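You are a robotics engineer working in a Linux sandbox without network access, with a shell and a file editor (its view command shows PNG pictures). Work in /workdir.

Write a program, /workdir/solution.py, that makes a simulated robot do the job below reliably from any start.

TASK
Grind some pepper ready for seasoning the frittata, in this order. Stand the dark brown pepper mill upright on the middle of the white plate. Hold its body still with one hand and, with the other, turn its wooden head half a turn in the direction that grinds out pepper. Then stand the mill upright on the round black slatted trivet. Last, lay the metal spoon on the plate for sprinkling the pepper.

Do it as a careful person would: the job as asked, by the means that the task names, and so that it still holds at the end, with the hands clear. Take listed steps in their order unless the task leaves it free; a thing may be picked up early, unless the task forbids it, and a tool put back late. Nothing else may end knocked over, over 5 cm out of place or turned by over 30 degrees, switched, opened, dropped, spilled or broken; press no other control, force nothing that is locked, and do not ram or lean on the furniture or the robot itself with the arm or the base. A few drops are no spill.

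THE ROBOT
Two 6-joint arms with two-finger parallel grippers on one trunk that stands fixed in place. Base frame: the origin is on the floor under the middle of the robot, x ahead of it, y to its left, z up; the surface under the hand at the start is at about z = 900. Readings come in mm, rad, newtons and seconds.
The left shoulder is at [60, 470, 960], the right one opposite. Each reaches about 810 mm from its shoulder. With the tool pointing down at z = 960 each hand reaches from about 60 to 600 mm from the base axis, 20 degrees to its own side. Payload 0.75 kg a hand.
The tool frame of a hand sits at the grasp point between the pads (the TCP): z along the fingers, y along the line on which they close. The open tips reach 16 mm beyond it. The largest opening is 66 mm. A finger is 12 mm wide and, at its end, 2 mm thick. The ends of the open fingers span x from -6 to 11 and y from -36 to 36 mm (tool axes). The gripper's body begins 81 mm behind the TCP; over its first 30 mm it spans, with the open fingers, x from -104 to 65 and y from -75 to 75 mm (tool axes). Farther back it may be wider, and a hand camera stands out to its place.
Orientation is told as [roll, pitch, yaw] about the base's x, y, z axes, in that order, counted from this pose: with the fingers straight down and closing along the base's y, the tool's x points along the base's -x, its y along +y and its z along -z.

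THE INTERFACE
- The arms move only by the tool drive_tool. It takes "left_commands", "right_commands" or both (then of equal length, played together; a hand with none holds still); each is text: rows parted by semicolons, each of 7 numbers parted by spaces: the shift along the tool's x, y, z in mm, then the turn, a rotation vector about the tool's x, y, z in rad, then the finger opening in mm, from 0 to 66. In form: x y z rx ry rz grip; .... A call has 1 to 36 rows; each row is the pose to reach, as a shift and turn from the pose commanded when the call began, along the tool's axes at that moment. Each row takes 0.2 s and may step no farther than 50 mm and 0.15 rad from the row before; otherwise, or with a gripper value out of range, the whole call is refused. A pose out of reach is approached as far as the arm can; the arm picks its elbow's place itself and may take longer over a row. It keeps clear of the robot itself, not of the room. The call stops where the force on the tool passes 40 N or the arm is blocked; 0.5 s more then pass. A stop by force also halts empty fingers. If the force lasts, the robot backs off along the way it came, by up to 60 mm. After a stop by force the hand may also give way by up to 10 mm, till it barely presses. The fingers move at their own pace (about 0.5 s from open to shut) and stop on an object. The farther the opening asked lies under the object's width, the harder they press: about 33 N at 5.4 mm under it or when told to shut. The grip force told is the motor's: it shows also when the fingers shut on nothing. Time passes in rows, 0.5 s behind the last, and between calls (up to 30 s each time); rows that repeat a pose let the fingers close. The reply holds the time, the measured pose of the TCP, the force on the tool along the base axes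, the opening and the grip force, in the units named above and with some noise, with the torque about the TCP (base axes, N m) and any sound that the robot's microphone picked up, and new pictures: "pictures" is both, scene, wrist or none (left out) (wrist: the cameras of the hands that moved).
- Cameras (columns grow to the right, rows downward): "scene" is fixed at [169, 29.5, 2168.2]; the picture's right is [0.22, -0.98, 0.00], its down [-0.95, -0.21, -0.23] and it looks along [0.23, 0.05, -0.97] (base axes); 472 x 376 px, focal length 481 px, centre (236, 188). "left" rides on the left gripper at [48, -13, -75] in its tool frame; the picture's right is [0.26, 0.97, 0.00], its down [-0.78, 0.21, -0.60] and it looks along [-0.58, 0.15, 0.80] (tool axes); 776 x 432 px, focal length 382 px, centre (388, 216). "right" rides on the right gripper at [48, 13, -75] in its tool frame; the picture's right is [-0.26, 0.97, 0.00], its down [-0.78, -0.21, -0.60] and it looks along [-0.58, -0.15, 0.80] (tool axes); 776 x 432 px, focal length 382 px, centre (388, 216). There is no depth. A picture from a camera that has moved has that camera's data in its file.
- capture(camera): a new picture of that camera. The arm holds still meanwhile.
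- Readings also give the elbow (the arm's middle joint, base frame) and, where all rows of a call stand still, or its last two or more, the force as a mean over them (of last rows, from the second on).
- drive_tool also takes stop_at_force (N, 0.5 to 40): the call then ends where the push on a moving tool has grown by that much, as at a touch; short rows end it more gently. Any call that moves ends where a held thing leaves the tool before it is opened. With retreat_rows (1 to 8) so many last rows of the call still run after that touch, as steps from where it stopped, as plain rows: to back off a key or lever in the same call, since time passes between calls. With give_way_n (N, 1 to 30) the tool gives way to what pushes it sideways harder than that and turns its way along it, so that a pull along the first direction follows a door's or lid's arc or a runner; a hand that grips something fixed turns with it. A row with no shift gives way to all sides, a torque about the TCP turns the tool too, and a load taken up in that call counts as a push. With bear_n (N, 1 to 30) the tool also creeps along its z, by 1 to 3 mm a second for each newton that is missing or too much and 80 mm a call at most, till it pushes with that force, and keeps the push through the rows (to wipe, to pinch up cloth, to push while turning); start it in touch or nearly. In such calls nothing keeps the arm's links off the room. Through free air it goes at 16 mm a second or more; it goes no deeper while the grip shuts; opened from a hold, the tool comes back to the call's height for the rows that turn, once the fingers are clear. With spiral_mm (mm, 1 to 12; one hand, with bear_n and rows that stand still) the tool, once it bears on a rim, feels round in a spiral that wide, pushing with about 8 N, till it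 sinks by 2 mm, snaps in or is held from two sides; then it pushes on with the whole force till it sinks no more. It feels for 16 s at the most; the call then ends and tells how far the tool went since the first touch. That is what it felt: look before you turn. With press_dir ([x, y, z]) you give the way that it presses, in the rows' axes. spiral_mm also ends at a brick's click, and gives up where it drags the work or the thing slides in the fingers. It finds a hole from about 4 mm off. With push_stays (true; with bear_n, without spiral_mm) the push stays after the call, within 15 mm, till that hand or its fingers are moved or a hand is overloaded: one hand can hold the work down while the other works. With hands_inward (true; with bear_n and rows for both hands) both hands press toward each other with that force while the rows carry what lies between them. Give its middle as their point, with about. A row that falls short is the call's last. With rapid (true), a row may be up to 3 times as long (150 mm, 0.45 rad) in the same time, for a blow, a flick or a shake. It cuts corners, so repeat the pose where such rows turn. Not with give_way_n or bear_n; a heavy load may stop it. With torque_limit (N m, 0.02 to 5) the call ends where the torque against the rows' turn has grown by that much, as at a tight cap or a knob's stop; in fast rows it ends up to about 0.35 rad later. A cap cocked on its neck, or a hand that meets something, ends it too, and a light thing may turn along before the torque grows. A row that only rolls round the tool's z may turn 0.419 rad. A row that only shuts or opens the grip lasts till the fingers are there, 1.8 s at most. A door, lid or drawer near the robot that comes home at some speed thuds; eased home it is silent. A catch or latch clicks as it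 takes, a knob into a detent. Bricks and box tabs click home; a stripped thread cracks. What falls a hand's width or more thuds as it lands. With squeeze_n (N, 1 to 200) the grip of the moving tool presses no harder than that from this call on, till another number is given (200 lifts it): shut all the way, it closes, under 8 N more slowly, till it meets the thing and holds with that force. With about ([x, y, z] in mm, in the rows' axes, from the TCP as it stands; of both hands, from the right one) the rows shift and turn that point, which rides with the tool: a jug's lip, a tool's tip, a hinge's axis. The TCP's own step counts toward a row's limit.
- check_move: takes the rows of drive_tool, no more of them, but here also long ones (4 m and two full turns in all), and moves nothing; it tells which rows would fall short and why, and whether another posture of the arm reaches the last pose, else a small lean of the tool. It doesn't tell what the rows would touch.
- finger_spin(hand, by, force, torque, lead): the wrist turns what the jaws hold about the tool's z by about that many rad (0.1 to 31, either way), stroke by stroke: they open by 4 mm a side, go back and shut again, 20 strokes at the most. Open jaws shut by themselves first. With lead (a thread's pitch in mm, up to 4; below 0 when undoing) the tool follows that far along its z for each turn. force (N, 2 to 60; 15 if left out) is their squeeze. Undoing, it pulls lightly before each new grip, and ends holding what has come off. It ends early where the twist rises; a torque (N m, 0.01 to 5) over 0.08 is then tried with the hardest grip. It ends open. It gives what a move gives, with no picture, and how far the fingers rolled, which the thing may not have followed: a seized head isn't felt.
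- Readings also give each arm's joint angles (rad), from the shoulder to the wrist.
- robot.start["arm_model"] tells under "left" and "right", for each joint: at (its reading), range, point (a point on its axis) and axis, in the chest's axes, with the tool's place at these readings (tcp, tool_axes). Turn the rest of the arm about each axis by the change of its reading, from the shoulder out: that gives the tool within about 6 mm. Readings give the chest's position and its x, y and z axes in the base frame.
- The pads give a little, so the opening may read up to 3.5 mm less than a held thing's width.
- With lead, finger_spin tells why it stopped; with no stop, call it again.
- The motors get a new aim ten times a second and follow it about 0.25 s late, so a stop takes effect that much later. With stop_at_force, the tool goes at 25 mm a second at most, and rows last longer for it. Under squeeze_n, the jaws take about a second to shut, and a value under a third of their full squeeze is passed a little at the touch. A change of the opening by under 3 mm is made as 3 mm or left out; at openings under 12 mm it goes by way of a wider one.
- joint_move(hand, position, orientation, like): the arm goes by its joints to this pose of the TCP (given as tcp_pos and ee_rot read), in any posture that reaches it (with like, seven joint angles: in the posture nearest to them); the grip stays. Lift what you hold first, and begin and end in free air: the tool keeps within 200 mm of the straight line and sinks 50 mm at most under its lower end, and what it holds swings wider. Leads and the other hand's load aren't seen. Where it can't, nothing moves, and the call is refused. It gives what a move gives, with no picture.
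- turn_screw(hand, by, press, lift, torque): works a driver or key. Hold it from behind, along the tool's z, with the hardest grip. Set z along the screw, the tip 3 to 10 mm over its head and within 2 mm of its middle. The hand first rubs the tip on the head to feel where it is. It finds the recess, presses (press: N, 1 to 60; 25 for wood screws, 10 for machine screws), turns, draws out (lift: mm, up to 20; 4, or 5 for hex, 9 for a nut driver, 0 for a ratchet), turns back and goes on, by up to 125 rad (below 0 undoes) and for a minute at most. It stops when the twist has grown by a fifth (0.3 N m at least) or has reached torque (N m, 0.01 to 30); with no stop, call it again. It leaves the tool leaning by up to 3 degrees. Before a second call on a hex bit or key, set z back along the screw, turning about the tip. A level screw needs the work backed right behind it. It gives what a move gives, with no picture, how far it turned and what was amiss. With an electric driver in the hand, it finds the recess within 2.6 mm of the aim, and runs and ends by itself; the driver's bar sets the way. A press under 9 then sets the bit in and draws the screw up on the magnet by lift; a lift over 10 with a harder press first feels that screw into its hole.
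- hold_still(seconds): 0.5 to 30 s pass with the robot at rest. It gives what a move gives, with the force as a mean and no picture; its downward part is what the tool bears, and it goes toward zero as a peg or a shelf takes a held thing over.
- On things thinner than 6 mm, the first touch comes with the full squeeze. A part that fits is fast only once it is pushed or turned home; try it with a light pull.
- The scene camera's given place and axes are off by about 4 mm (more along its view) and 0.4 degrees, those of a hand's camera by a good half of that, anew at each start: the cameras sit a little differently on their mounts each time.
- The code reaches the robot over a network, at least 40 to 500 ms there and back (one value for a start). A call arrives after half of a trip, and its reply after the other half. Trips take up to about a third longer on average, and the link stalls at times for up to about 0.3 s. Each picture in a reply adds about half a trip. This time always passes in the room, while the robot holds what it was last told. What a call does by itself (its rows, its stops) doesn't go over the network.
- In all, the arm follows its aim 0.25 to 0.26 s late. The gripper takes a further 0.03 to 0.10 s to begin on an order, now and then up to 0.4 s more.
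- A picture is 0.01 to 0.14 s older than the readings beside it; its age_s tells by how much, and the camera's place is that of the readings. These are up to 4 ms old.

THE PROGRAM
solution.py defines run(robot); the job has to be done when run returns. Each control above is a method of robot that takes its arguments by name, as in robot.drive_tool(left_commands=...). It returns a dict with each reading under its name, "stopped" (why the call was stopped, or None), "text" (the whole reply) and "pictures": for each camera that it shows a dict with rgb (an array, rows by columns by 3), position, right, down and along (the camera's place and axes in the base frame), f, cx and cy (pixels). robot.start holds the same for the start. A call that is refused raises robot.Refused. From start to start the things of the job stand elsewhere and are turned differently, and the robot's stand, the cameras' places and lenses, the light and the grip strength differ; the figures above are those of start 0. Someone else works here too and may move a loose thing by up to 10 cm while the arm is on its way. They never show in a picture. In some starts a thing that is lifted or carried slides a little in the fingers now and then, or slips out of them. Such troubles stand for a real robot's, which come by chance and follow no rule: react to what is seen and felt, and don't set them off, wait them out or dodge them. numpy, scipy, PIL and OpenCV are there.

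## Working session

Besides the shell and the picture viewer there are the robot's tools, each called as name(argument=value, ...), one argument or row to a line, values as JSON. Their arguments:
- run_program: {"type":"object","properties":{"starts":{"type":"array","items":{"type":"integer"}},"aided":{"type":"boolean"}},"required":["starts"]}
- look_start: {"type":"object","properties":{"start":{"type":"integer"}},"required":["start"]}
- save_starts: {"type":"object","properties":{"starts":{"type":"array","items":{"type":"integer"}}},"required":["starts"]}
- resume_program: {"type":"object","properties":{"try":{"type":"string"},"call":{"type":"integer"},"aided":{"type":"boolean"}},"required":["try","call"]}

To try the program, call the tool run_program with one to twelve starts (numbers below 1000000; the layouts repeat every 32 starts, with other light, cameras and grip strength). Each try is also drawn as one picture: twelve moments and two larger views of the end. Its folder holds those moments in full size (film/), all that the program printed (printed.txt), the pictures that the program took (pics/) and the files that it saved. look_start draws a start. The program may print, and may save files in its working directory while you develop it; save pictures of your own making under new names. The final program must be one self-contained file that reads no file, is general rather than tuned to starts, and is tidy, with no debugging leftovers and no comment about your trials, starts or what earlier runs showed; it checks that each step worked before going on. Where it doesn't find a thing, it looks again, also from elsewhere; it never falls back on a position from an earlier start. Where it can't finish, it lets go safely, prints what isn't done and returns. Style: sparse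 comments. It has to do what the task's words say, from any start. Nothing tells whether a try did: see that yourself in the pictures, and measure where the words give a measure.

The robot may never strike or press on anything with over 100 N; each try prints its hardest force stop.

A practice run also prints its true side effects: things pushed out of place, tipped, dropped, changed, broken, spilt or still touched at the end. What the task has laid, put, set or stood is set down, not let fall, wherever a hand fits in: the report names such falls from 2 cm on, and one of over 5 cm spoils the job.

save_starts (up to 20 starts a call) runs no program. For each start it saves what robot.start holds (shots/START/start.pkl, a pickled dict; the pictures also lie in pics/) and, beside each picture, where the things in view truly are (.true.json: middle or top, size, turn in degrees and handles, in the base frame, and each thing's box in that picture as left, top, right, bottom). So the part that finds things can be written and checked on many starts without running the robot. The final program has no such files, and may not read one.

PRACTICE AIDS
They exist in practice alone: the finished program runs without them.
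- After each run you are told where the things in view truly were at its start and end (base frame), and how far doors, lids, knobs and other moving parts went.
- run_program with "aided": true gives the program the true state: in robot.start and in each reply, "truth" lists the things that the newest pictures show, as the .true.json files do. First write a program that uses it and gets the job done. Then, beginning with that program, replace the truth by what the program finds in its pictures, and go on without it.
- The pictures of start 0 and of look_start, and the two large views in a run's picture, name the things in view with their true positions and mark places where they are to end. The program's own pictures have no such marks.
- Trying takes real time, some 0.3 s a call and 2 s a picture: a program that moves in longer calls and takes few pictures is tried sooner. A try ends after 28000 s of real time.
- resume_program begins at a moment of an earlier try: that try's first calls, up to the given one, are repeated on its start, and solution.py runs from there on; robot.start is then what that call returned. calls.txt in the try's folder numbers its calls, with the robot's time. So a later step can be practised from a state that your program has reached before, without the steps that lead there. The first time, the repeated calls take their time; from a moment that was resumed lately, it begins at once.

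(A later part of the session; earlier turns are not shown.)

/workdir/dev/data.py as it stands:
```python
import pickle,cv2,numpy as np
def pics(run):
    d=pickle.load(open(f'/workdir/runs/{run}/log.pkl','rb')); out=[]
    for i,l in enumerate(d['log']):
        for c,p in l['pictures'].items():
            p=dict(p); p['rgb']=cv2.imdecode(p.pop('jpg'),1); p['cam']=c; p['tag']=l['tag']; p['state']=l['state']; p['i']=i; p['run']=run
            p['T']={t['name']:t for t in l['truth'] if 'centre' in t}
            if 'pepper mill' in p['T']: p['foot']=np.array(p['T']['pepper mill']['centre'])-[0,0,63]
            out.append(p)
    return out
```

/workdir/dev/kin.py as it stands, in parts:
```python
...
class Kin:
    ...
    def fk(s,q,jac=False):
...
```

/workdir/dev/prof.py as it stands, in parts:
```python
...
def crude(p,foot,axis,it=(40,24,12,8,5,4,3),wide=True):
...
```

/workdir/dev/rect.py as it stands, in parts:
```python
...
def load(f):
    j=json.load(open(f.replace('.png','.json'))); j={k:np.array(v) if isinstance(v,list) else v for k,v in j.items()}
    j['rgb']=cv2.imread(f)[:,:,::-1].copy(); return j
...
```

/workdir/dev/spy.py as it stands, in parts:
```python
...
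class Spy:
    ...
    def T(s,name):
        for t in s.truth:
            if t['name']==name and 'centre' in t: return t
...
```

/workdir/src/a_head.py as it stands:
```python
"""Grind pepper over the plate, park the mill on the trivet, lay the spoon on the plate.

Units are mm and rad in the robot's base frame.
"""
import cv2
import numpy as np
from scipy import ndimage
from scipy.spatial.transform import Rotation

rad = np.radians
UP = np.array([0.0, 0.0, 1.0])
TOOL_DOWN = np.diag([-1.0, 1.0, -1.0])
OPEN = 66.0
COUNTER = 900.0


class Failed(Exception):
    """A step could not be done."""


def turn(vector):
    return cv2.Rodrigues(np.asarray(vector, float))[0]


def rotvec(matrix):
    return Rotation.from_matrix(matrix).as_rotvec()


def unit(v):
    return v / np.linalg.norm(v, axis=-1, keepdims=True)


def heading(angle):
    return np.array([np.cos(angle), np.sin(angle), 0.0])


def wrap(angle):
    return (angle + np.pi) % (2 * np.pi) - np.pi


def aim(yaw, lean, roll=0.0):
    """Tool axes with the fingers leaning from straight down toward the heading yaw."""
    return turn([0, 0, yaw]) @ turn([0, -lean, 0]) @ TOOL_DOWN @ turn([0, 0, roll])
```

```bash
cd /workdir; cat > dev/calib.py <<'E'
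import sys; sys.path.insert(0,'dev')
from prof import *
from kin import Kin
from scipy.optimize import least_squares
np.set_printoptions(precision=1,suppress=True,linewidth=200)
runs=['007_start1','008_start3','008_start4','008_start10','008_start19']
import os
if os.path.exists('dev/obs.pkl'): OBS=pickle.load(open('dev/obs.pkl','rb'))
else:
    OBS={}
    for r in runs:
        st=pickle.load(open(f'runs/{r}/log.pkl','rb'))['start']
        for p in pics(r):
            if np.linalg.norm(p['position']-p['foot']-UP*100)<100: continue
            foot,axis,(pts,nr,h,g,res,w,J)=crude(p,*crude(p,p['foot']*1.,UP)[:2])
            c=p['cam']; s=p['state']; Rr=Rotation.from_euler('xyz',s[c+'_ee_rot']).as_matrix()@TOOL_DOWN; tp=np.array(s[c+'_tcp_pos'])
            OBS.setdefault((r,c),[]).append(dict(st=st,q=np.array(s[c+'_joint angles'])[[0,1,3,4,5,6]],R=Rr,p=tp,mid=foot+110*axis,axis=axis,H=J.T@(J*w[:,None]),true=p['foot'],Q=w.sum()/len(w),i=p['i']))
    pickle.dump(OBS,open('dev/obs.pkl','wb'))
for (r,c),O in OBS.items():
    if len(O)<8: continue
    K=Kin(O[0]['st'],c)
    def res(x,mode,show=False):
        out=[]
        for o in O:
            p0,R0=K.fk(o['q']); dq=np.radians(x[:6]); p1,R1=K.fk(o['q']+dq)
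            Rt=R1@R0.T@o['R']; pt=o['p']+p1-p0
            Rb=turn(np.radians(x[12:15])); S=K.P[1]
            Rt=Rb@Rt; pt=S+Rb@(pt-S)+x[15:18]
            pt=pt+Rt@x[6:9]; Rt=Rt@turn(np.radians(x[9:12]))
            M=o['R']@Rt.T
            mid=o['p']+M@(o['true']+UP*110-pt); ax=M@UP
            e=np.r_[mid-o['mid'],np.cross(o['axis'],ax)]
            Cv=np.linalg.inv(o['H']/4+np.eye(6)*1e-3)+np.diag([.7**2]*3+[np.radians(.3)**2]*3)
            out.append(np.linalg.solve(np.linalg.cholesky(Cv),e))
            if show: print('   ',o['i'],'Q %.2f'%o['Q'],o['R'].T@e[:3],np.degrees(e[3:]))
        return np.r_[np.concatenate(out),x/mode]
    for name,mode in (('joints',[3]*6+[2]*3+[.25]*3+[.01]*6),('joints+base',[3]*6+[2]*3+[.25]*3+[3]*3+[5]*3),('joints+tool',[3]*6+[5]*3+[3]*3+[.01]*6)):
        mode=np.array(mode,float)
        s=least_squares(res,np.zeros(18),args=(mode,),loss='soft_l1'); print(r,c,name,'cost %.0f'%s.cost,s.x)
        if name=='joints' and r in sys.argv: res(s.x,mode,True)
E
python3 dev/calib.py 008_start3 008_start10
```

```text
007_start1 left joints cost 35 [-0.2 -0.2  0.4  0.9 -1.  -0.9 -0.5  1.6 -3.6 -0.3  0.1  0.   0.  -0.   0.  -0.   0.   0. ]
007_start1 left joints+base cost 23 [-0.   0.2 -0.8  0.8 -1.1 -0.1 -1.   2.9 -2.4  0.2  0.2  0.   1.3  0.2  0.2 -5.7  5.1  2.5]
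007_start1 left joints+tool cost 33 [-0.2 -0.2  0.4  1.  -1.  -0.4 -0.6  1.6 -3.8 -0.4  0.2  0.4  0.  -0.   0.  -0.   0.  -0. ]
008_start3 right joints cost 72 [-0.1  0.7 -0.4 -0.8  1.7 -2.2 -3.7 -3.4 -0.5 -0.3  1.  -0.  -0.   0.  -0.   0.  -0.  -0. ]
    3 Q 0.49 [-2.6  1.2 -1.1] [-0.1  0.   0. ]
    5 Q 0.47 [-2.1  1.6 -1.6] [-0.4  0.7  0. ]
    7 Q 0.41 [-0.3 -0.3 -1.6] [-0.9  1.6  0.1]
    9 Q 0.35 [ 0.4  0.3 -0.4] [-0.8  1.3  0.1]
    28 Q 0.31 [ 4.4 -2.1  4.4] [-5.2  6.9  0.4]
    30 Q 0.45 [ 2.3 -7.2 -0. ] [-1.9  1.2  0. ]
    32 Q 0.42 [ 1.4 -0.2 -2.1] [ 0.6 -1.1 -0. ]
    34 Q 0.37 [0.3 0.  0.3] [-0.3  0.5  0. ]
    36 Q 0.46 [-0.4  0.   0.6] [-0.2  0.3  0. ]
    38 Q 0.47 [ 0.7 -0.2  0.9] [-0.   0.6  0. ]
    40 Q 0.47 [-0.7 -0.4  1. ] [-0.2  0.3  0. ]
    42 Q 0.40 [-0.7  0.3  1.8] [-0.3  0.8  0. ]
    44 Q 0.40 [ 0.8  0.5 -2. ] [-0.   0.2  0. ]
008_start3 right joints+base cost 64 [ 0.3 -0.7 -0.2 -0.1  1.8 -2.1 -3.4 -1.9 -1.7 -0.1  0.8 -0.  -1.1  0.6  0.4  8.4 -6.3 -0.8]
008_start3 right joints+tool cost 66 [-0.1  0.7 -0.3 -0.8  1.6 -1.3 -4.1 -3.7 -0.6 -0.4  1.2 -1.1 -0.  -0.  -0.   0.  -0.  -0. ]
008_start4 left joints cost 35 [-0.1  0.1  0.1  0.3  0.5  3.8 -1.3  0.4 -1.6 -0.1  0.6 -0.   0.  -0.   0.  -0.   0.   0. ]
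008_start4 left joints+base cost 24 [ 0.1 -0.2 -0.9  0.2  0.2  4.5 -1.5  1.2 -0.4  0.3  0.7 -0.   1.6  0.9  0.1 -5.1  5.   3.5]
008_start4 left joints+tool cost 32 [-0.1  0.1  0.1  0.3  0.3  1.8 -1.5  0.6 -1.8 -0.1  0.9 -2.   0.  -0.   0.  -0.   0.   0. ]
008_start10 left joints cost 35 [ 0.3 -0.2  0.5 -0.6 -0.8  0.4 -1.2  1.3 -3.4 -0.2  0.2 -0.   0.  -0.  -0.  -0.   0.   0. ]
    3 Q 0.40 [-0.5  0.  -3.1] [-0.6 -0.9  0. ]
    5 Q 0.42 [-1.   0.  -1.6] [ 0.9  1.2 -0. ]
    7 Q 0.43 [-1.   0.3 -0.1] [ 0.2  0.3 -0. ]
    9 Q 0.35 [0.1 0.4 0.1] [ 0.6  0.9 -0. ]
    28 Q 0.26 [ 1.3 -0.3  0.3] [ 0.2  0.2 -0. ]
    30 Q 0.43 [ 0.4 -1.6 -1.8] [ 1.5  1.5 -0. ]
    32 Q 0.40 [ 0.5 -0.3 -3. ] [ 0.3  0.  -0. ]
    34 Q 0.40 [-0.  -0.   0.2] [ 0.6  0.4 -0. ]
    36 Q 0.50 [-0.   0.1  4.3] [ 0.5  0.4 -0. ]
    38 Q 0.51 [1.1 0.4 4.1] [ 0.3  1.2 -0. ]
    40 Q 0.45 [ 0.3 -0.   4.2] [ 0.6  0.5 -0. ]
    42 Q 0.45 [ 0.1 -0.2  4.5] [ 1.1  0.3 -0. ]
    44 Q 0.42 [ 0.3  0.1 -0.5] [ 0.4  0.1 -0. ]
008_start10 left joints+base cost 22 [ 0.4  0.5 -0.6 -0.7 -1.   1.3 -1.6  2.6 -3.1  0.5  0.3 -0.   1.4 -0.  -0.1 -3.6  5.8  6.1]
008_start10 left joints+tool cost 33 [ 0.3 -0.1  0.5 -0.5 -0.9  0.1 -1.4  1.4 -3.7 -0.2  0.4 -0.3  0.  -0.  -0.  -0.   0.  -0. ]
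008_start19 right joints cost 60 [-0.8 -0.   0.1  1.8  0.6  0.3 -0.1  0.  -5.3 -0.2  0.4  0.  -0.  -0.  -0.  -0.  -0.  -0. ]
008_start19 right joints+base cost 53 [-0.1  0.5 -1.   1.8  0.5  0.9 -0.7 -0.3 -5.2 -0.6  0.5  0.  -0.9 -0.  -0.3 -2.3 -6.6 -0.1]
008_start19 right joints+tool cost 57 [-0.8 -0.   0.1  1.8  0.5  0.2 -0.4 -0.1 -5.6 -0.3  0.6  0.1 -0.  -0.  -0.  -0.  -0.  -0. ]
```

```bash
cd /workdir && ls -la . src dev runs && cat src/a_head.py src/b_arm.py
```

```text
.:
total 52
drwxr-xr-x  9 agent agent  4096 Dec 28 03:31 .
drwxr-xr-x 22 root  root   4096 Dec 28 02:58 ..
drwxr-xr-x  2 agent agent  4096 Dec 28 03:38 dev
drwxr-xr-x  2 agent agent  4096 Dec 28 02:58 pics
drwxr-xr-x 12 agent agent  4096 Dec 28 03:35 runs
drwxr-xr-x 34 agent agent  4096 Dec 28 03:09 shots
-rw-r--r--  1 agent agent 10314 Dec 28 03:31 solution.py
drwxr-xr-x  2 agent agent  4096 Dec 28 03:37 src
drwxr-xr-x  3 agent agent  4096 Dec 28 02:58 start0
drwxr-xr-x  2 agent agent  4096 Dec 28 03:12 view

dev:
total 164
drwxr-xr-x 2 agent agent  4096 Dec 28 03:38 .
drwxr-xr-x 9 agent agent  4096 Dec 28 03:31 ..
-rw-r--r-- 1 agent agent  3433 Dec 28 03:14 base1.py
-rw-r--r-- 1 agent agent  2234 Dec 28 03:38 calib.py
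-rw-r--r-- 1 agent agent   543 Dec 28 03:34 data.py
-rw-r--r-- 1 agent agent  1622 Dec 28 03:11 explore1.py
-rw-r--r-- 1 agent agent  2347 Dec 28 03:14 explore2.py
-rw-r--r-- 1 agent agent  1576 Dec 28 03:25 explore3.py
-rw-r--r-- 1 agent agent  1438 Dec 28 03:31 explore4.py
-rw-r--r-- 1 agent agent  1645 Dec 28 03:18 kin.py
-rw-r--r-- 1 agent agent   756 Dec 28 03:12 m.py
-rw-r--r-- 1 agent agent   550 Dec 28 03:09 mont.py
-rw-r--r-- 1 agent agent 94900 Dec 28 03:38 obs.pkl
-rw-r--r-- 1 agent agent  3395 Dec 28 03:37 prof.py
-rw-r--r-- 1 agent agent  1098 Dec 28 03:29 rect.py
-rw-r--r-- 1 agent agent  1123 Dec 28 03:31 spy.py
-rw-r--r-- 1 agent agent   713 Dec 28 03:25 sysid.py
-rw-r--r-- 1 agent agent   608 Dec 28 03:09 table.py

runs:
total 48
drwxr-xr-x 12 agent agent 4096 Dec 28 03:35 .
drwxr-xr-x  9 agent agent 4096 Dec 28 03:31 ..
drwxr-xr-x  4 agent agent 4096 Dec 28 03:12 003_start0
drwxr-xr-x  4 agent agent 4096 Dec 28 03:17 004_start0
drwxr-xr-x  4 agent agent 4096 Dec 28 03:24 005_start0
drwxr-xr-x  4 agent agent 4096 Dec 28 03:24 005_start1
drwxr-xr-x  4 agent agent 4096 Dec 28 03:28 006_start0
drwxr-xr-x  4 agent agent 4096 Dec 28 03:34 007_start1
drwxr-xr-x  4 agent agent 4096 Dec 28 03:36 008_start10
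drwxr-xr-x  4 agent agent 4096 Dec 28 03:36 008_start19
drwxr-xr-x  4 agent agent 4096 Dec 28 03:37 008_start3
drwxr-xr-x  4 agent agent 4096 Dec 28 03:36 008_start4

src:
total 24
drwxr-xr-x 2 agent agent 4096 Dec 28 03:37 .
drwxr-xr-x 9 agent agent 4096 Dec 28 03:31 ..
-rw-r--r-- 1 agent agent  996 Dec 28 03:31 a_head.py
-rw-r--r-- 1 agent agent 6757 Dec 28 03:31 b_arm.py
-rw-r--r-- 1 agent agent 3661 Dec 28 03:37 c_mill.py
"""Grind pepper over the plate, park the mill on the trivet, lay the spoon on the plate.

Units are mm and rad in the robot's base frame.
"""
import cv2
import numpy as np
from scipy import ndimage
from scipy.spatial.transform import Rotation

rad = np.radians
UP = np.array([0.0, 0.0, 1.0])
TOOL_DOWN = np.diag([-1.0, 1.0, -1.0])
OPEN = 66.0
COUNTER = 900.0


class Failed(Exception):
    """A step could not be done."""


def turn(vector):
    return cv2.Rodrigues(np.asarray(vector, float))[0]


def rotvec(matrix):
    return Rotation.from_matrix(matrix).as_rotvec()


def unit(v):
    return v / np.linalg.norm(v, axis=-1, keepdims=True)


def heading(angle):
    return np.array([np.cos(angle), np.sin(angle), 0.0])


def wrap(angle):
    return (angle + np.pi) % (2 * np.pi) - np.pi


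def aim(yaw, lean, roll=0.0):
    """Tool axes with the fingers leaning from straight down toward the heading yaw."""
    return turn([0, 0, yaw]) @ turn([0, -lean, 0]) @ TOOL_DOWN @ turn([0, 0, roll])


# ---------------------------------------------------------------- arms

class Arm:
    """One arm, moved along paths with its joints' friction allowed for."""

    def __init__(self, robot, name):
        self.robot, self.name = robot, name
        model = robot.start["arm_model"][name]
        points = np.array(model["point"] + [model["tcp"]])[[1, 3, 5, 7]]
        self.shoulder = points[0] + robot.start["chest position"]
        self.upper, self.fore, self.hand = np.linalg.norm(np.diff(points, axis=0), axis=1)
        self.opening = OPEN
        self.learnt = np.zeros((2, 4))
        self.read(robot.start)
        self.home = self.p.copy()
        self.resync()

    def read(self, reply):
        self.p = np.array(reply[self.name + "_tcp_pos"])
        self.R = Rotation.from_euler("xyz", reply[self.name + "_ee_rot"]).as_matrix() @ TOOL_DOWN
        self.width = reply[self.name + "_gripper_width"]
        self.force = np.array(reply.get(self.name + "_mean force", reply[self.name + "_wrist_force"]))
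        self.angles = np.array(reply[self.name + "_joint angles"])

    def bearing(self, p):
        return np.arctan2(p[1] - self.shoulder[1], p[0] - self.shoulder[0])

    def distance(self, p):
        return np.linalg.norm((p - self.shoulder)[:2])

    def stretch(self, p, R):
        """How far the wrist is from the shoulder, as a share of the straight arm."""
        return np.linalg.norm(p - self.hand * R[:, 2] - self.shoulder) / (self.upper + self.fore)

    def joints(self, p, R):
        """Base, shoulder, elbow and wrist angles of a pose, and the tool's remaining turn."""
        wrist = p - self.hand * R[:, 2] - self.shoulder
        base, out = np.arctan2(wrist[1], wrist[0]), np.hypot(wrist[0], wrist[1])
        a, b = self.upper, self.fore
        elbow = np.arccos(np.clip((wrist @ wrist - a * a - b * b) / (2 * a * b), -1, np.cos(rad(8))))
        shoulder = np.arctan2(out, wrist[2]) - np.arctan2(b * np.sin(elbow), a + b * np.cos(elbow))
        lean = np.arctan2(R[:, 2] @ heading(base), -R[2, 2])
        return np.array([base, shoulder, elbow, np.pi - lean - shoulder - elbow]), aim(base, lean).T @ R

    def pose(self, q, rest):
        R = aim(q[0], np.pi - q[1:].sum()) @ rest
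        p = self.shoulder + self.hand * R[:, 2]
        for length, angle in ((self.upper, q[1]), (self.fore, q[1] + q[2])):
            p = p + length * (np.sin(angle) * heading(q[0]) + np.cos(angle) * UP)
        return p, R

    def lag(self, q):
        """Reading minus command of each joint while it falls (row 0) and rises (row 1)."""
        out = self.upper * np.sin(q[1]) + self.fore * np.sin(q[1] + q[2])
        usual = [[0.25, 0.1 + 0.0050 * out, 0.9, 0.5], [-0.25, -0.2 + 0.0008 * out, -0.3, -0.15]]
        return rad(usual) + self.learnt

    def resync(self):
        """Make the commanded pose a known one, without moving the arm."""
        q, rest = self.joints(self.p, self.R)
        p, R = self.pose(q - self.lag(q).mean(0), rest)
        angles = Rotation.from_matrix(R @ TOOL_DOWN).as_euler("xyz")
        self.read(self.robot.joint_move(hand=self.name, position=p.tolist(), orientation=angles.tolist(),
                                        like=self.angles.tolist()))
        self.command = p, R

    def drive(self, poses, **options):
        """Send commanded poses as they are."""
        rows = []
        for p, R in poses:
            p0, R0 = rows[-1] if rows else self.command
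            swing = rotvec(R @ R0.T)
            n = int(max(np.linalg.norm(p - p0) / 48, np.linalg.norm(swing) / 0.14)) + 1
            rows += [(p0 + (p - p0) * t, turn(swing * t) @ R0) for t in np.arange(1, n + 1) / n]
        for i in range(0, len(rows), 36):
            part = rows[i:i + 36]
            p0, R0 = self.command
            text = "; ".join(" ".join(f"{v:.4f}" for v in (*R0.T @ (p - p0), *rotvec(R0.T @ R), self.opening))
                             for p, R in part)
            reply = self.robot.drive_tool(**{self.name + "_commands": text}, **options)
            self.read(reply)
            self.command = part[-1]
            if reply["stopped"] or any("out of reach" in key for key in reply):
                self.resync()
                return False
        return True

    def follow(self, poses, learn=True):
        """Take the tool through these poses; False if it was stopped."""
        at = self.joints(self.p, self.R)[0]
        lag = at - self.joints(*self.command)[0]
        run = np.zeros(4)
        commands = []
        for p, R in poses:
            q, rest = self.joints(p, R)
            moving = abs(q - at) > rad(0.06)
            step = np.where(moving, q - at, 0)
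            run = np.where(step * run < 0, step, run + step)
            at = at + step
            limits = self.lag(q)
            lag = np.where(run == 0, lag, np.where(run > 0, limits[1], limits[0]))
            commands.append(self.pose(q - lag, rest))
        done = self.drive(commands + commands[-1:] * 2)
        if done and learn:
            miss = np.clip(self.joints(self.p, self.R)[0] - q, -rad(0.6), rad(0.6))
            for j in np.flatnonzero(abs(run) > rad(0.5)):
                self.learnt[int(run[j] > 0), j] += 0.7 * miss[j]
            self.learnt = np.clip(self.learnt, -rad(1.2), rad(1.2))
        return done

    def line(self, p, R, step=25.0):
        """Poses along a straight line, the tool turning with the arm's own plane."""
        (q0, rest0), (q1, rest1) = self.joints(self.p, self.R), self.joints(p, R)
        lean0, lean1 = np.pi - q0[1:].sum(), np.pi - q1[1:].sum()
        yaw0, yaw1 = q0[0] - self.bearing(self.p), q1[0] - self.bearing(p)
        spin = rotvec(rest0.T @ rest1)
        swing = abs(lean1 - lean0) + np.linalg.norm(spin) + abs(q1[0] - q0[0])
        n = int(max(np.linalg.norm(p - self.p) / step, swing / 0.11)) + 1
        poses = []
        for t in np.arange(1, n + 1) / n:
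            point = self.p + (p - self.p) * t
            yaw = self.bearing(point) + yaw0 + (yaw1 - yaw0) * t
            poses.append((point, aim(yaw, lean0 + (lean1 - lean0) * t) @ rest0 @ turn(spin * t)))
        return poses

    def move(self, p, R, step=25.0, within=None, learn=True):
        for _ in range(4):
            if not self.follow(self.line(p, R, step), learn):
                raise Failed(f"the {self.name} arm was stopped on its way")
            if within is None or np.linalg.norm(p - self.p) < within:
                break

    def facing(self, p, lean, roll=0.0):
        return aim(self.bearing(p), lean, roll)

    def grip(self, opening, **options):
        self.opening = opening
        self.drive([self.command] * 4, **options)

    def look(self):
        return self.robot.capture(camera=self.name)["pictures"][self.name]
```

```bash
cd /workdir && cat src/c_mill.py dev/prof.py dev/spy.py dev/data.py dev/explore4.py dev/m.py dev/table.py
```

```text
# ---------------------------------------------------------------- pictures

def camera_axes(picture):
    return np.array([picture["right"], picture["down"], picture["along"]])


def project(picture, points):
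    c = (points - picture["position"]) @ camera_axes(picture).T
    return c[..., :2] / np.maximum(c[..., 2:], 1.0) * picture["f"] + [picture["cx"] - 0.5, picture["cy"] - 0.5]


def sample(image, pixels):
    flat = pixels.reshape(-1, pixels.shape[-2], 2).astype(np.float32)
    out = cv2.remap(image, flat[..., 0], flat[..., 1], cv2.INTER_LINEAR, borderMode=cv2.BORDER_REPLICATE)
    return out.reshape(pixels.shape[:-1] + image.shape[2:])


def in_view(picture, pixels, margin=2):
    rows, columns = picture["rgb"].shape[:2]
    return ((pixels > margin) & (pixels < [columns - 1 - margin, rows - 1 - margin])).all(-1)


def log_colour(picture, blur):
    return np.log(cv2.GaussianBlur(picture["rgb"].astype(np.float32), (0, 0), blur) + 12)


# ---------------------------------------------------------------- the mill

# Height over the foot and radius.
MILL_SHAPE = np.array([
    (0, 0), (0, 27), (2, 28.4), (17, 28.5), (19.5, 27.7), (21.5, 28), (27.5, 27), (29.5, 26), (38.5, 24), (50.5, 22),
    (63.5, 20.3), (80.5, 19.8), (97.5, 21.3), (109.5, 23.7), (118.5, 25.8), (121.5, 26), (124.5, 24), (126, 22.8),
    (127, 23.2), (129.5, 21.8), (132.5, 19.8), (136, 19.3), (141.5, 23), (148.5, 25.8), (156.5, 26.8), (163.5, 25.6),
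    (169.5, 22), (174, 17), (176.5, 12), (177.8, 5), (180, 5), (180.5, 7), (183.5, 7.9), (187.5, 6.5), (190, 3.5),
    (190, 0)])


def mill_surface(shape):
    """Rings of the mill's surface: height, radius and the slope of the normal."""
    length = np.r_[0, np.cumsum(np.linalg.norm(np.diff(shape, axis=0), axis=1))]
    s = np.arange(0, length[-1], 0.02)
    h, r = (ndimage.gaussian_filter1d(np.interp(s, length, c), 50, mode="nearest") for c in shape.T)
    slope = np.arctan2(-np.gradient(r), np.gradient(h))
    tick = np.floor(s / 1.0 + np.r_[0, np.cumsum(abs(np.diff(slope)))] / rad(2))
    keep = np.flatnonzero(np.diff(tick))
    return h[keep], r[keep], slope[keep]


MILL_RINGS = mill_surface(MILL_SHAPE)


def mill_outline(picture, foot, axis, spacing):
    """Points of the mill's outline as the camera sees it, their normals and heights on the mill."""
    h, r, slope = MILL_RINGS
    eye = picture["position"] - foot
    eye_h = eye @ axis
    eye_r = np.linalg.norm(eye - eye_h * axis)
    toward = (eye - eye_h * axis) / eye_r
    cos = (r - np.tan(slope) * (eye_h - h)) / eye_r
    ok = abs(cos) < 1
    h, r, slope, cos = h[ok], r[ok], slope[ok], cos[ok]
    sin = np.sqrt(1 - cos ** 2)
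    levels = np.arange(0.5, 190, 1.5)
    t = (levels - eye_h) / (h - eye_h + 1e-6)[:, None]
    miss = np.hypot(eye_r + t * (r * cos - eye_r)[:, None], t * (r * sin)[:, None])
    ok = ((miss > np.interp(levels, *MILL_RINGS[:2]) - 0.15) | (t < 0)).all(1)
    h, r, slope, cos, sin = (np.tile(v[ok], 2)[:, None] for v in (h, r, slope, cos, sin))
    sin[len(sin) // 2:] *= -1
    outward = cos * toward + sin * np.cross(axis, toward)
    points = foot + h * axis + r * outward
    keep = np.unique(np.round(project(picture, points) / spacing), axis=0, return_index=True)[1]
    return points[keep], (np.cos(slope) * outward + np.sin(slope) * axis)[keep], h[keep, 0]


def outline_pixels(picture, points, normals):
    """Pixels of outline points, their outward directions and the pixels per mm along these."""
    pixels = project(picture, points)
    direction = unit(normals @ camera_axes(picture)[:2].T)
    return pixels, direction, ((project(picture, points + normals) - pixels) * direction).sum(1)


import sys; sys.path.insert(0,'dev')
from data import *
exec(open('src/a_head.py').read()+open('src/c_mill.py').read())
def crude(p,foot,axis,it=(40,24,12,8,5,4,3),wide=True):
    L=log_colour(p,0.8)
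    best=None
    pts,nr,h=mill_outline(p,foot,axis,6); px,d,g=outline_pixels(p,pts,nr)
    L2=log_colour(p,2); gx=cv2.Sobel(L2,-1,1,0)/8; gy=cv2.Sobel(L2,-1,0,1)/8
    sh=np.stack(np.meshgrid(np.arange(-45,46,2),np.arange(-45,46,2)),-1).reshape(-1,1,2)
    e=np.linalg.norm(sample(gx,px+sh)*d[:,:1]+sample(gy,px+sh)*d[:,1:],axis=-1)
    s=(np.minimum(e,0.08)*in_view(p,px+sh)).mean(1); b=sh[s.argmax(),0]
    A=camera_axes(p); dep=(pts.mean(0)-p['position'])@A[2]
    foot=foot+b@A[:2]*dep/p['f']
    for R in (8,6,5,4,3,3):
        pts,nr,h=mill_outline(p,foot,axis,4); px,d,g=outline_pixels(p,pts,nr)
        o=np.arange(-R-.5,R+.51,.5); S=sample(L,px[:,None]+o[:,None]*d[:,None])
        G=np.linalg.norm(S[:,2:]-S[:,:-2],axis=-1); oo=o[1:-1]
        k=(G*np.exp(-.5*(oo/R)**2)).argmax(1); kk=np.clip(k,1,len(oo)-2); i=np.arange(len(k))
        a,b_,c=G[i,kk-1],G[i,kk],G[i,kk+1]; off=oo[kk]+.5*np.clip((a-c)/(2*(a-2*b_+c)-1e-9),-1,1)
        w0=np.clip(b_/0.15,0,1)**2*in_view(p,px,5)
        mid=foot+axis*110
        J=np.c_[nr,np.cross(pts-mid,nr)]*g[:,None]; x=np.zeros(6)
        for _ in range(8):
            w=w0/(1+((off-J@x)/(R/4))**2)**2
            x=np.linalg.solve(J.T@(J*w[:,None])+np.diag([.01]*3+[100]*3),J.T@(w*off))
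        axis=turn(x[3:])@axis; foot=mid+x[:3]-axis*110
    return foot,axis,(pts,nr,h,g,off-J@x,w,J)
if __name__=='__main__':
    np.set_printoptions(precision=1,suppress=True,linewidth=200)
    P=[p for r in ['007_start1','008_start3','008_start4','008_start10','008_start19'] for p in pics(r)]
    P=[p for p in P if np.linalg.norm(p['position']-p['foot']-UP*100)>150]
    print(len(P))
    for p in P: p['fit']=crude(p,p['foot']*1.,UP)
    for rep in range(4):
        sh=MILL_SHAPE; t=unit(np.gradient(sh,axis=0)); n=np.c_[-t[:,1],t[:,0]]
        s=np.r_[0,np.cumsum(np.linalg.norm(np.diff(sh,axis=0),axis=1))]
        H=np.zeros((len(sh),)*2); b=np.zeros(len(sh))
        for p in P:
            foot,axis,(pts,nr,h,g,res,w,J)=p['fit']
            if w.sum()/len(w)<0.45: continue
            r=np.linalg.norm(pts-foot-h[:,None]*axis,axis=1)
            ss=np.arange(0,s[-1],.1); hh,rr=np.interp(ss,s,sh[:,0]),np.interp(ss,s,sh[:,1])
            sp=ss[((h[:,None]-hh)**2+(r[:,None]-rr)**2).argmin(1)]
            B=np.stack([np.interp(sp,s,np.eye(len(sh))[k]) for k in range(len(sh))],1)*g[:,None]
            H+=B.T@(B*w[:,None]); b+=B.T@(w*res)
        x=np.linalg.solve(H+np.eye(len(sh))*20,b); print(x)
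        MILL_SHAPE=sh+n*x[:,None]; MILL_SHAPE[0]=[MILL_SHAPE[1,0],0]; MILL_SHAPE[-1]=[MILL_SHAPE[-2,0],0]
        MILL_SHAPE[:,0]=np.maximum.accumulate(MILL_SHAPE[:,0])
        MILL_RINGS=mill_surface(MILL_SHAPE)
        for p in P: p['fit']=crude(p,*p['fit'][:2])
    print(MILL_SHAPE.round(1).tolist())
    for p in P[:34]:
        foot,axis,(pts,nr,h,g,res,w,J)=p['fit']; st=p['state']; c=p['cam']
        Rr=Rotation.from_euler('xyz',st[c+'_ee_rot']).as_matrix()@TOOL_DOWN; tp=np.array(st[c+'_tcp_pos'])
        Rc=turn(np.cross(axis,UP)); true=Rc@(tp-foot)+p['foot']
        print(p['run'][4:],c[0],p['i'],'q %.2f'%(w.sum()/len(w)),'tilt',np.degrees(rotvec(Rc))[:2],'true-read tcp',true-tp,'lean',np.degrees(np.arccos(-Rr[2,2])).round())

import pickle
LOG=[]
class Spy:
    def __init__(s,r): s._r=r; s.start=r.start; s.Refused=r.Refused; s.last=dict(r.start); s.truth=r.start.get('truth'); s.tag=''
    def __getattr__(s,n):
        f=getattr(s._r,n)
        def g(**k):
            r=f(**k)
            if 'truth' in r and r.get('pictures'): s.truth=r['truth']
            if 'clock' in r: s.last={a:b for a,b in r.items() if a not in('pictures','truth')}
            LOG.append(dict(call=n,k=k,tag=s.tag,state=s.last,pictures=r.get('pictures'),truth=[t for t in r.get('truth',[]) if any(x in t['name'] for x in('pepper','plate','spoon','trivet'))]))
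            return r
        return g
    def T(s,name):
        for t in s.truth:
            if t['name']==name and 'centre' in t: return t
def savelog(robot):
    for l in LOG:
        for p in (l['pictures'] or {}).values(): p['jpg']=cv2.imencode('.png',p['rgb'])[1]
    out=[dict(l,pictures={c:{a:b for a,b in p.items() if a!='rgb'} for c,p in (l['pictures'] or {}).items()}) for l in LOG]
    pickle.dump(dict(start={a:b for a,b in robot.start.items() if a!='pictures'},log=out),open('log.pkl','wb'))
import pickle,cv2,numpy as np
def pics(run):
    d=pickle.load(open(f'/workdir/runs/{run}/log.pkl','rb')); out=[]
    for i,l in enumerate(d['log']):
        for c,p in l['pictures'].items():
            p=dict(p); p['rgb']=cv2.imdecode(p.pop('jpg'),1); p['cam']=c; p['tag']=l['tag']; p['state']=l['state']; p['i']=i; p['run']=run
            p['T']={t['name']:t for t in l['truth'] if 'centre' in t}
            if 'pepper mill' in p['T']: p['foot']=np.array(p['T']['pepper mill']['centre'])-[0,0,63]
            out.append(p)
    return out
def run(robot):
  robot=Spy(robot)
  try:
    L,Rt=Arm(robot,'left'),Arm(robot,'right')
    def mv(A,p,R,tag,look=True,**k):
        robot.tag=tag; p=np.array(p,float); A.move(p,R,**k)
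        print(A.name,tag,p.round(0),'err',(A.p-p).round(1),np.degrees(rotvec(A.R@R.T)).round(1),np.degrees(A.learnt).round(1).tolist(),A.force.round(0))
        if look: A.look()
    m=np.array(robot.T('pepper mill')['centre'])-[0,0,63]; pl=np.array(robot.T('dinner plate')['centre']); pl[2]=906
    A,B=(L,Rt) if m[1]>0 else (Rt,L)
    def side(A,m,views):
        u=heading(A.bearing(m))
        for back,h,lean in views: mv(A,m-u*back+UP*h,A.facing(m,rad(lean)),'side',step=20 if back>0 else 10)
        return u
    u=side(A,m,[(170,130,50),(120,100,55),(90,95,72),(45,80,72),(0,78,72)])
    A.grip(0); A.look()
    mv(A,m+UP*98,A.facing(m,rad(72)),'lift')
    mv(A,pl+UP*130,A.facing(pl,rad(72)),'carry')
    mv(A,pl+UP*88,A.facing(pl,rad(72)),'low',look=False)
    for i in range(1,7): mv(A,pl+UP*(88-3*i),A.facing(pl,rad(72)),'down',look=False,learn=False)
    A.grip(66); A.look()
    m=np.array(robot.T('pepper mill')['centre'])-[0,0,63]
    u=side(A,m,[(50,85,72),(110,100,55),(130,160,35),(100,200,20),(55,215,5)])
    for ro in (-45,0,45): mv(A,m-u*45+UP*225,A.facing(m,rad(10),rad(ro)),'roll')
    mv(A,m-u*140+UP*220,A.facing(m,rad(10)),'away')
    side(B,m,[(170,130,50),(120,100,55),(80,90,80),(45,80,80)])
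  finally:
    savelog(robot)
import sys,cv2,numpy as np
# usage: m.py out cols scale [rot] files...
out,cols,sc=sys.argv[1],int(sys.argv[2]),float(sys.argv[3])
fs=sys.argv[4:]; rot=False
if fs[0]=='rot': rot=True; fs=fs[1:]
ims=[]
for f in fs:
    im=cv2.imread(f)
    if rot and 'scene' not in f: im=im[::-1,::-1].copy()
    if im.shape[0]!=432: im=cv2.resize(im,None,fx=432/im.shape[0],fy=432/im.shape[0])
    c=np.zeros((432,776,3),np.uint8); c[:,:min(776,im.shape[1])]=im[:,:776]
    c=cv2.resize(c,None,fx=sc,fy=sc,interpolation=cv2.INTER_AREA)
    cv2.putText(c,'/'.join(f.split('/')[-3::2]),(4,14),0,0.45,(0,255,0),1)
    ims.append(c)
while len(ims)%cols: ims.append(np.zeros_like(ims[0]))
cv2.imwrite(out,np.vstack([np.hstack(ims[i:i+cols]) for i in range(0,len(ims),cols)]))
import json,glob,pickle,os,sys
for s in sorted(int(x) for x in os.listdir('shots')):
    t=json.load(open(f'shots/{s}/pics/000_scene.true.json'))['things']
    st=pickle.load(open(f'shots/{s}/start.pkl','rb'))
    d={}
    for x in t:
        if 'centre' in x: d[x['name']]=x
    def f(n):
        if n not in d: return n+' none'
        x=d[n]; return f"{n[:6]} {[int(v) for v in x['centre']]} {[int(v) for v in x['size']]} y{int(x['yaw'])}"
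    print(s,f('pepper mill'),f('dinner plate'),f('trivet'),f('spoon'),f('salt mill'), st['chest position'], [round(v) for v in st['pictures']['scene']['position']])
```

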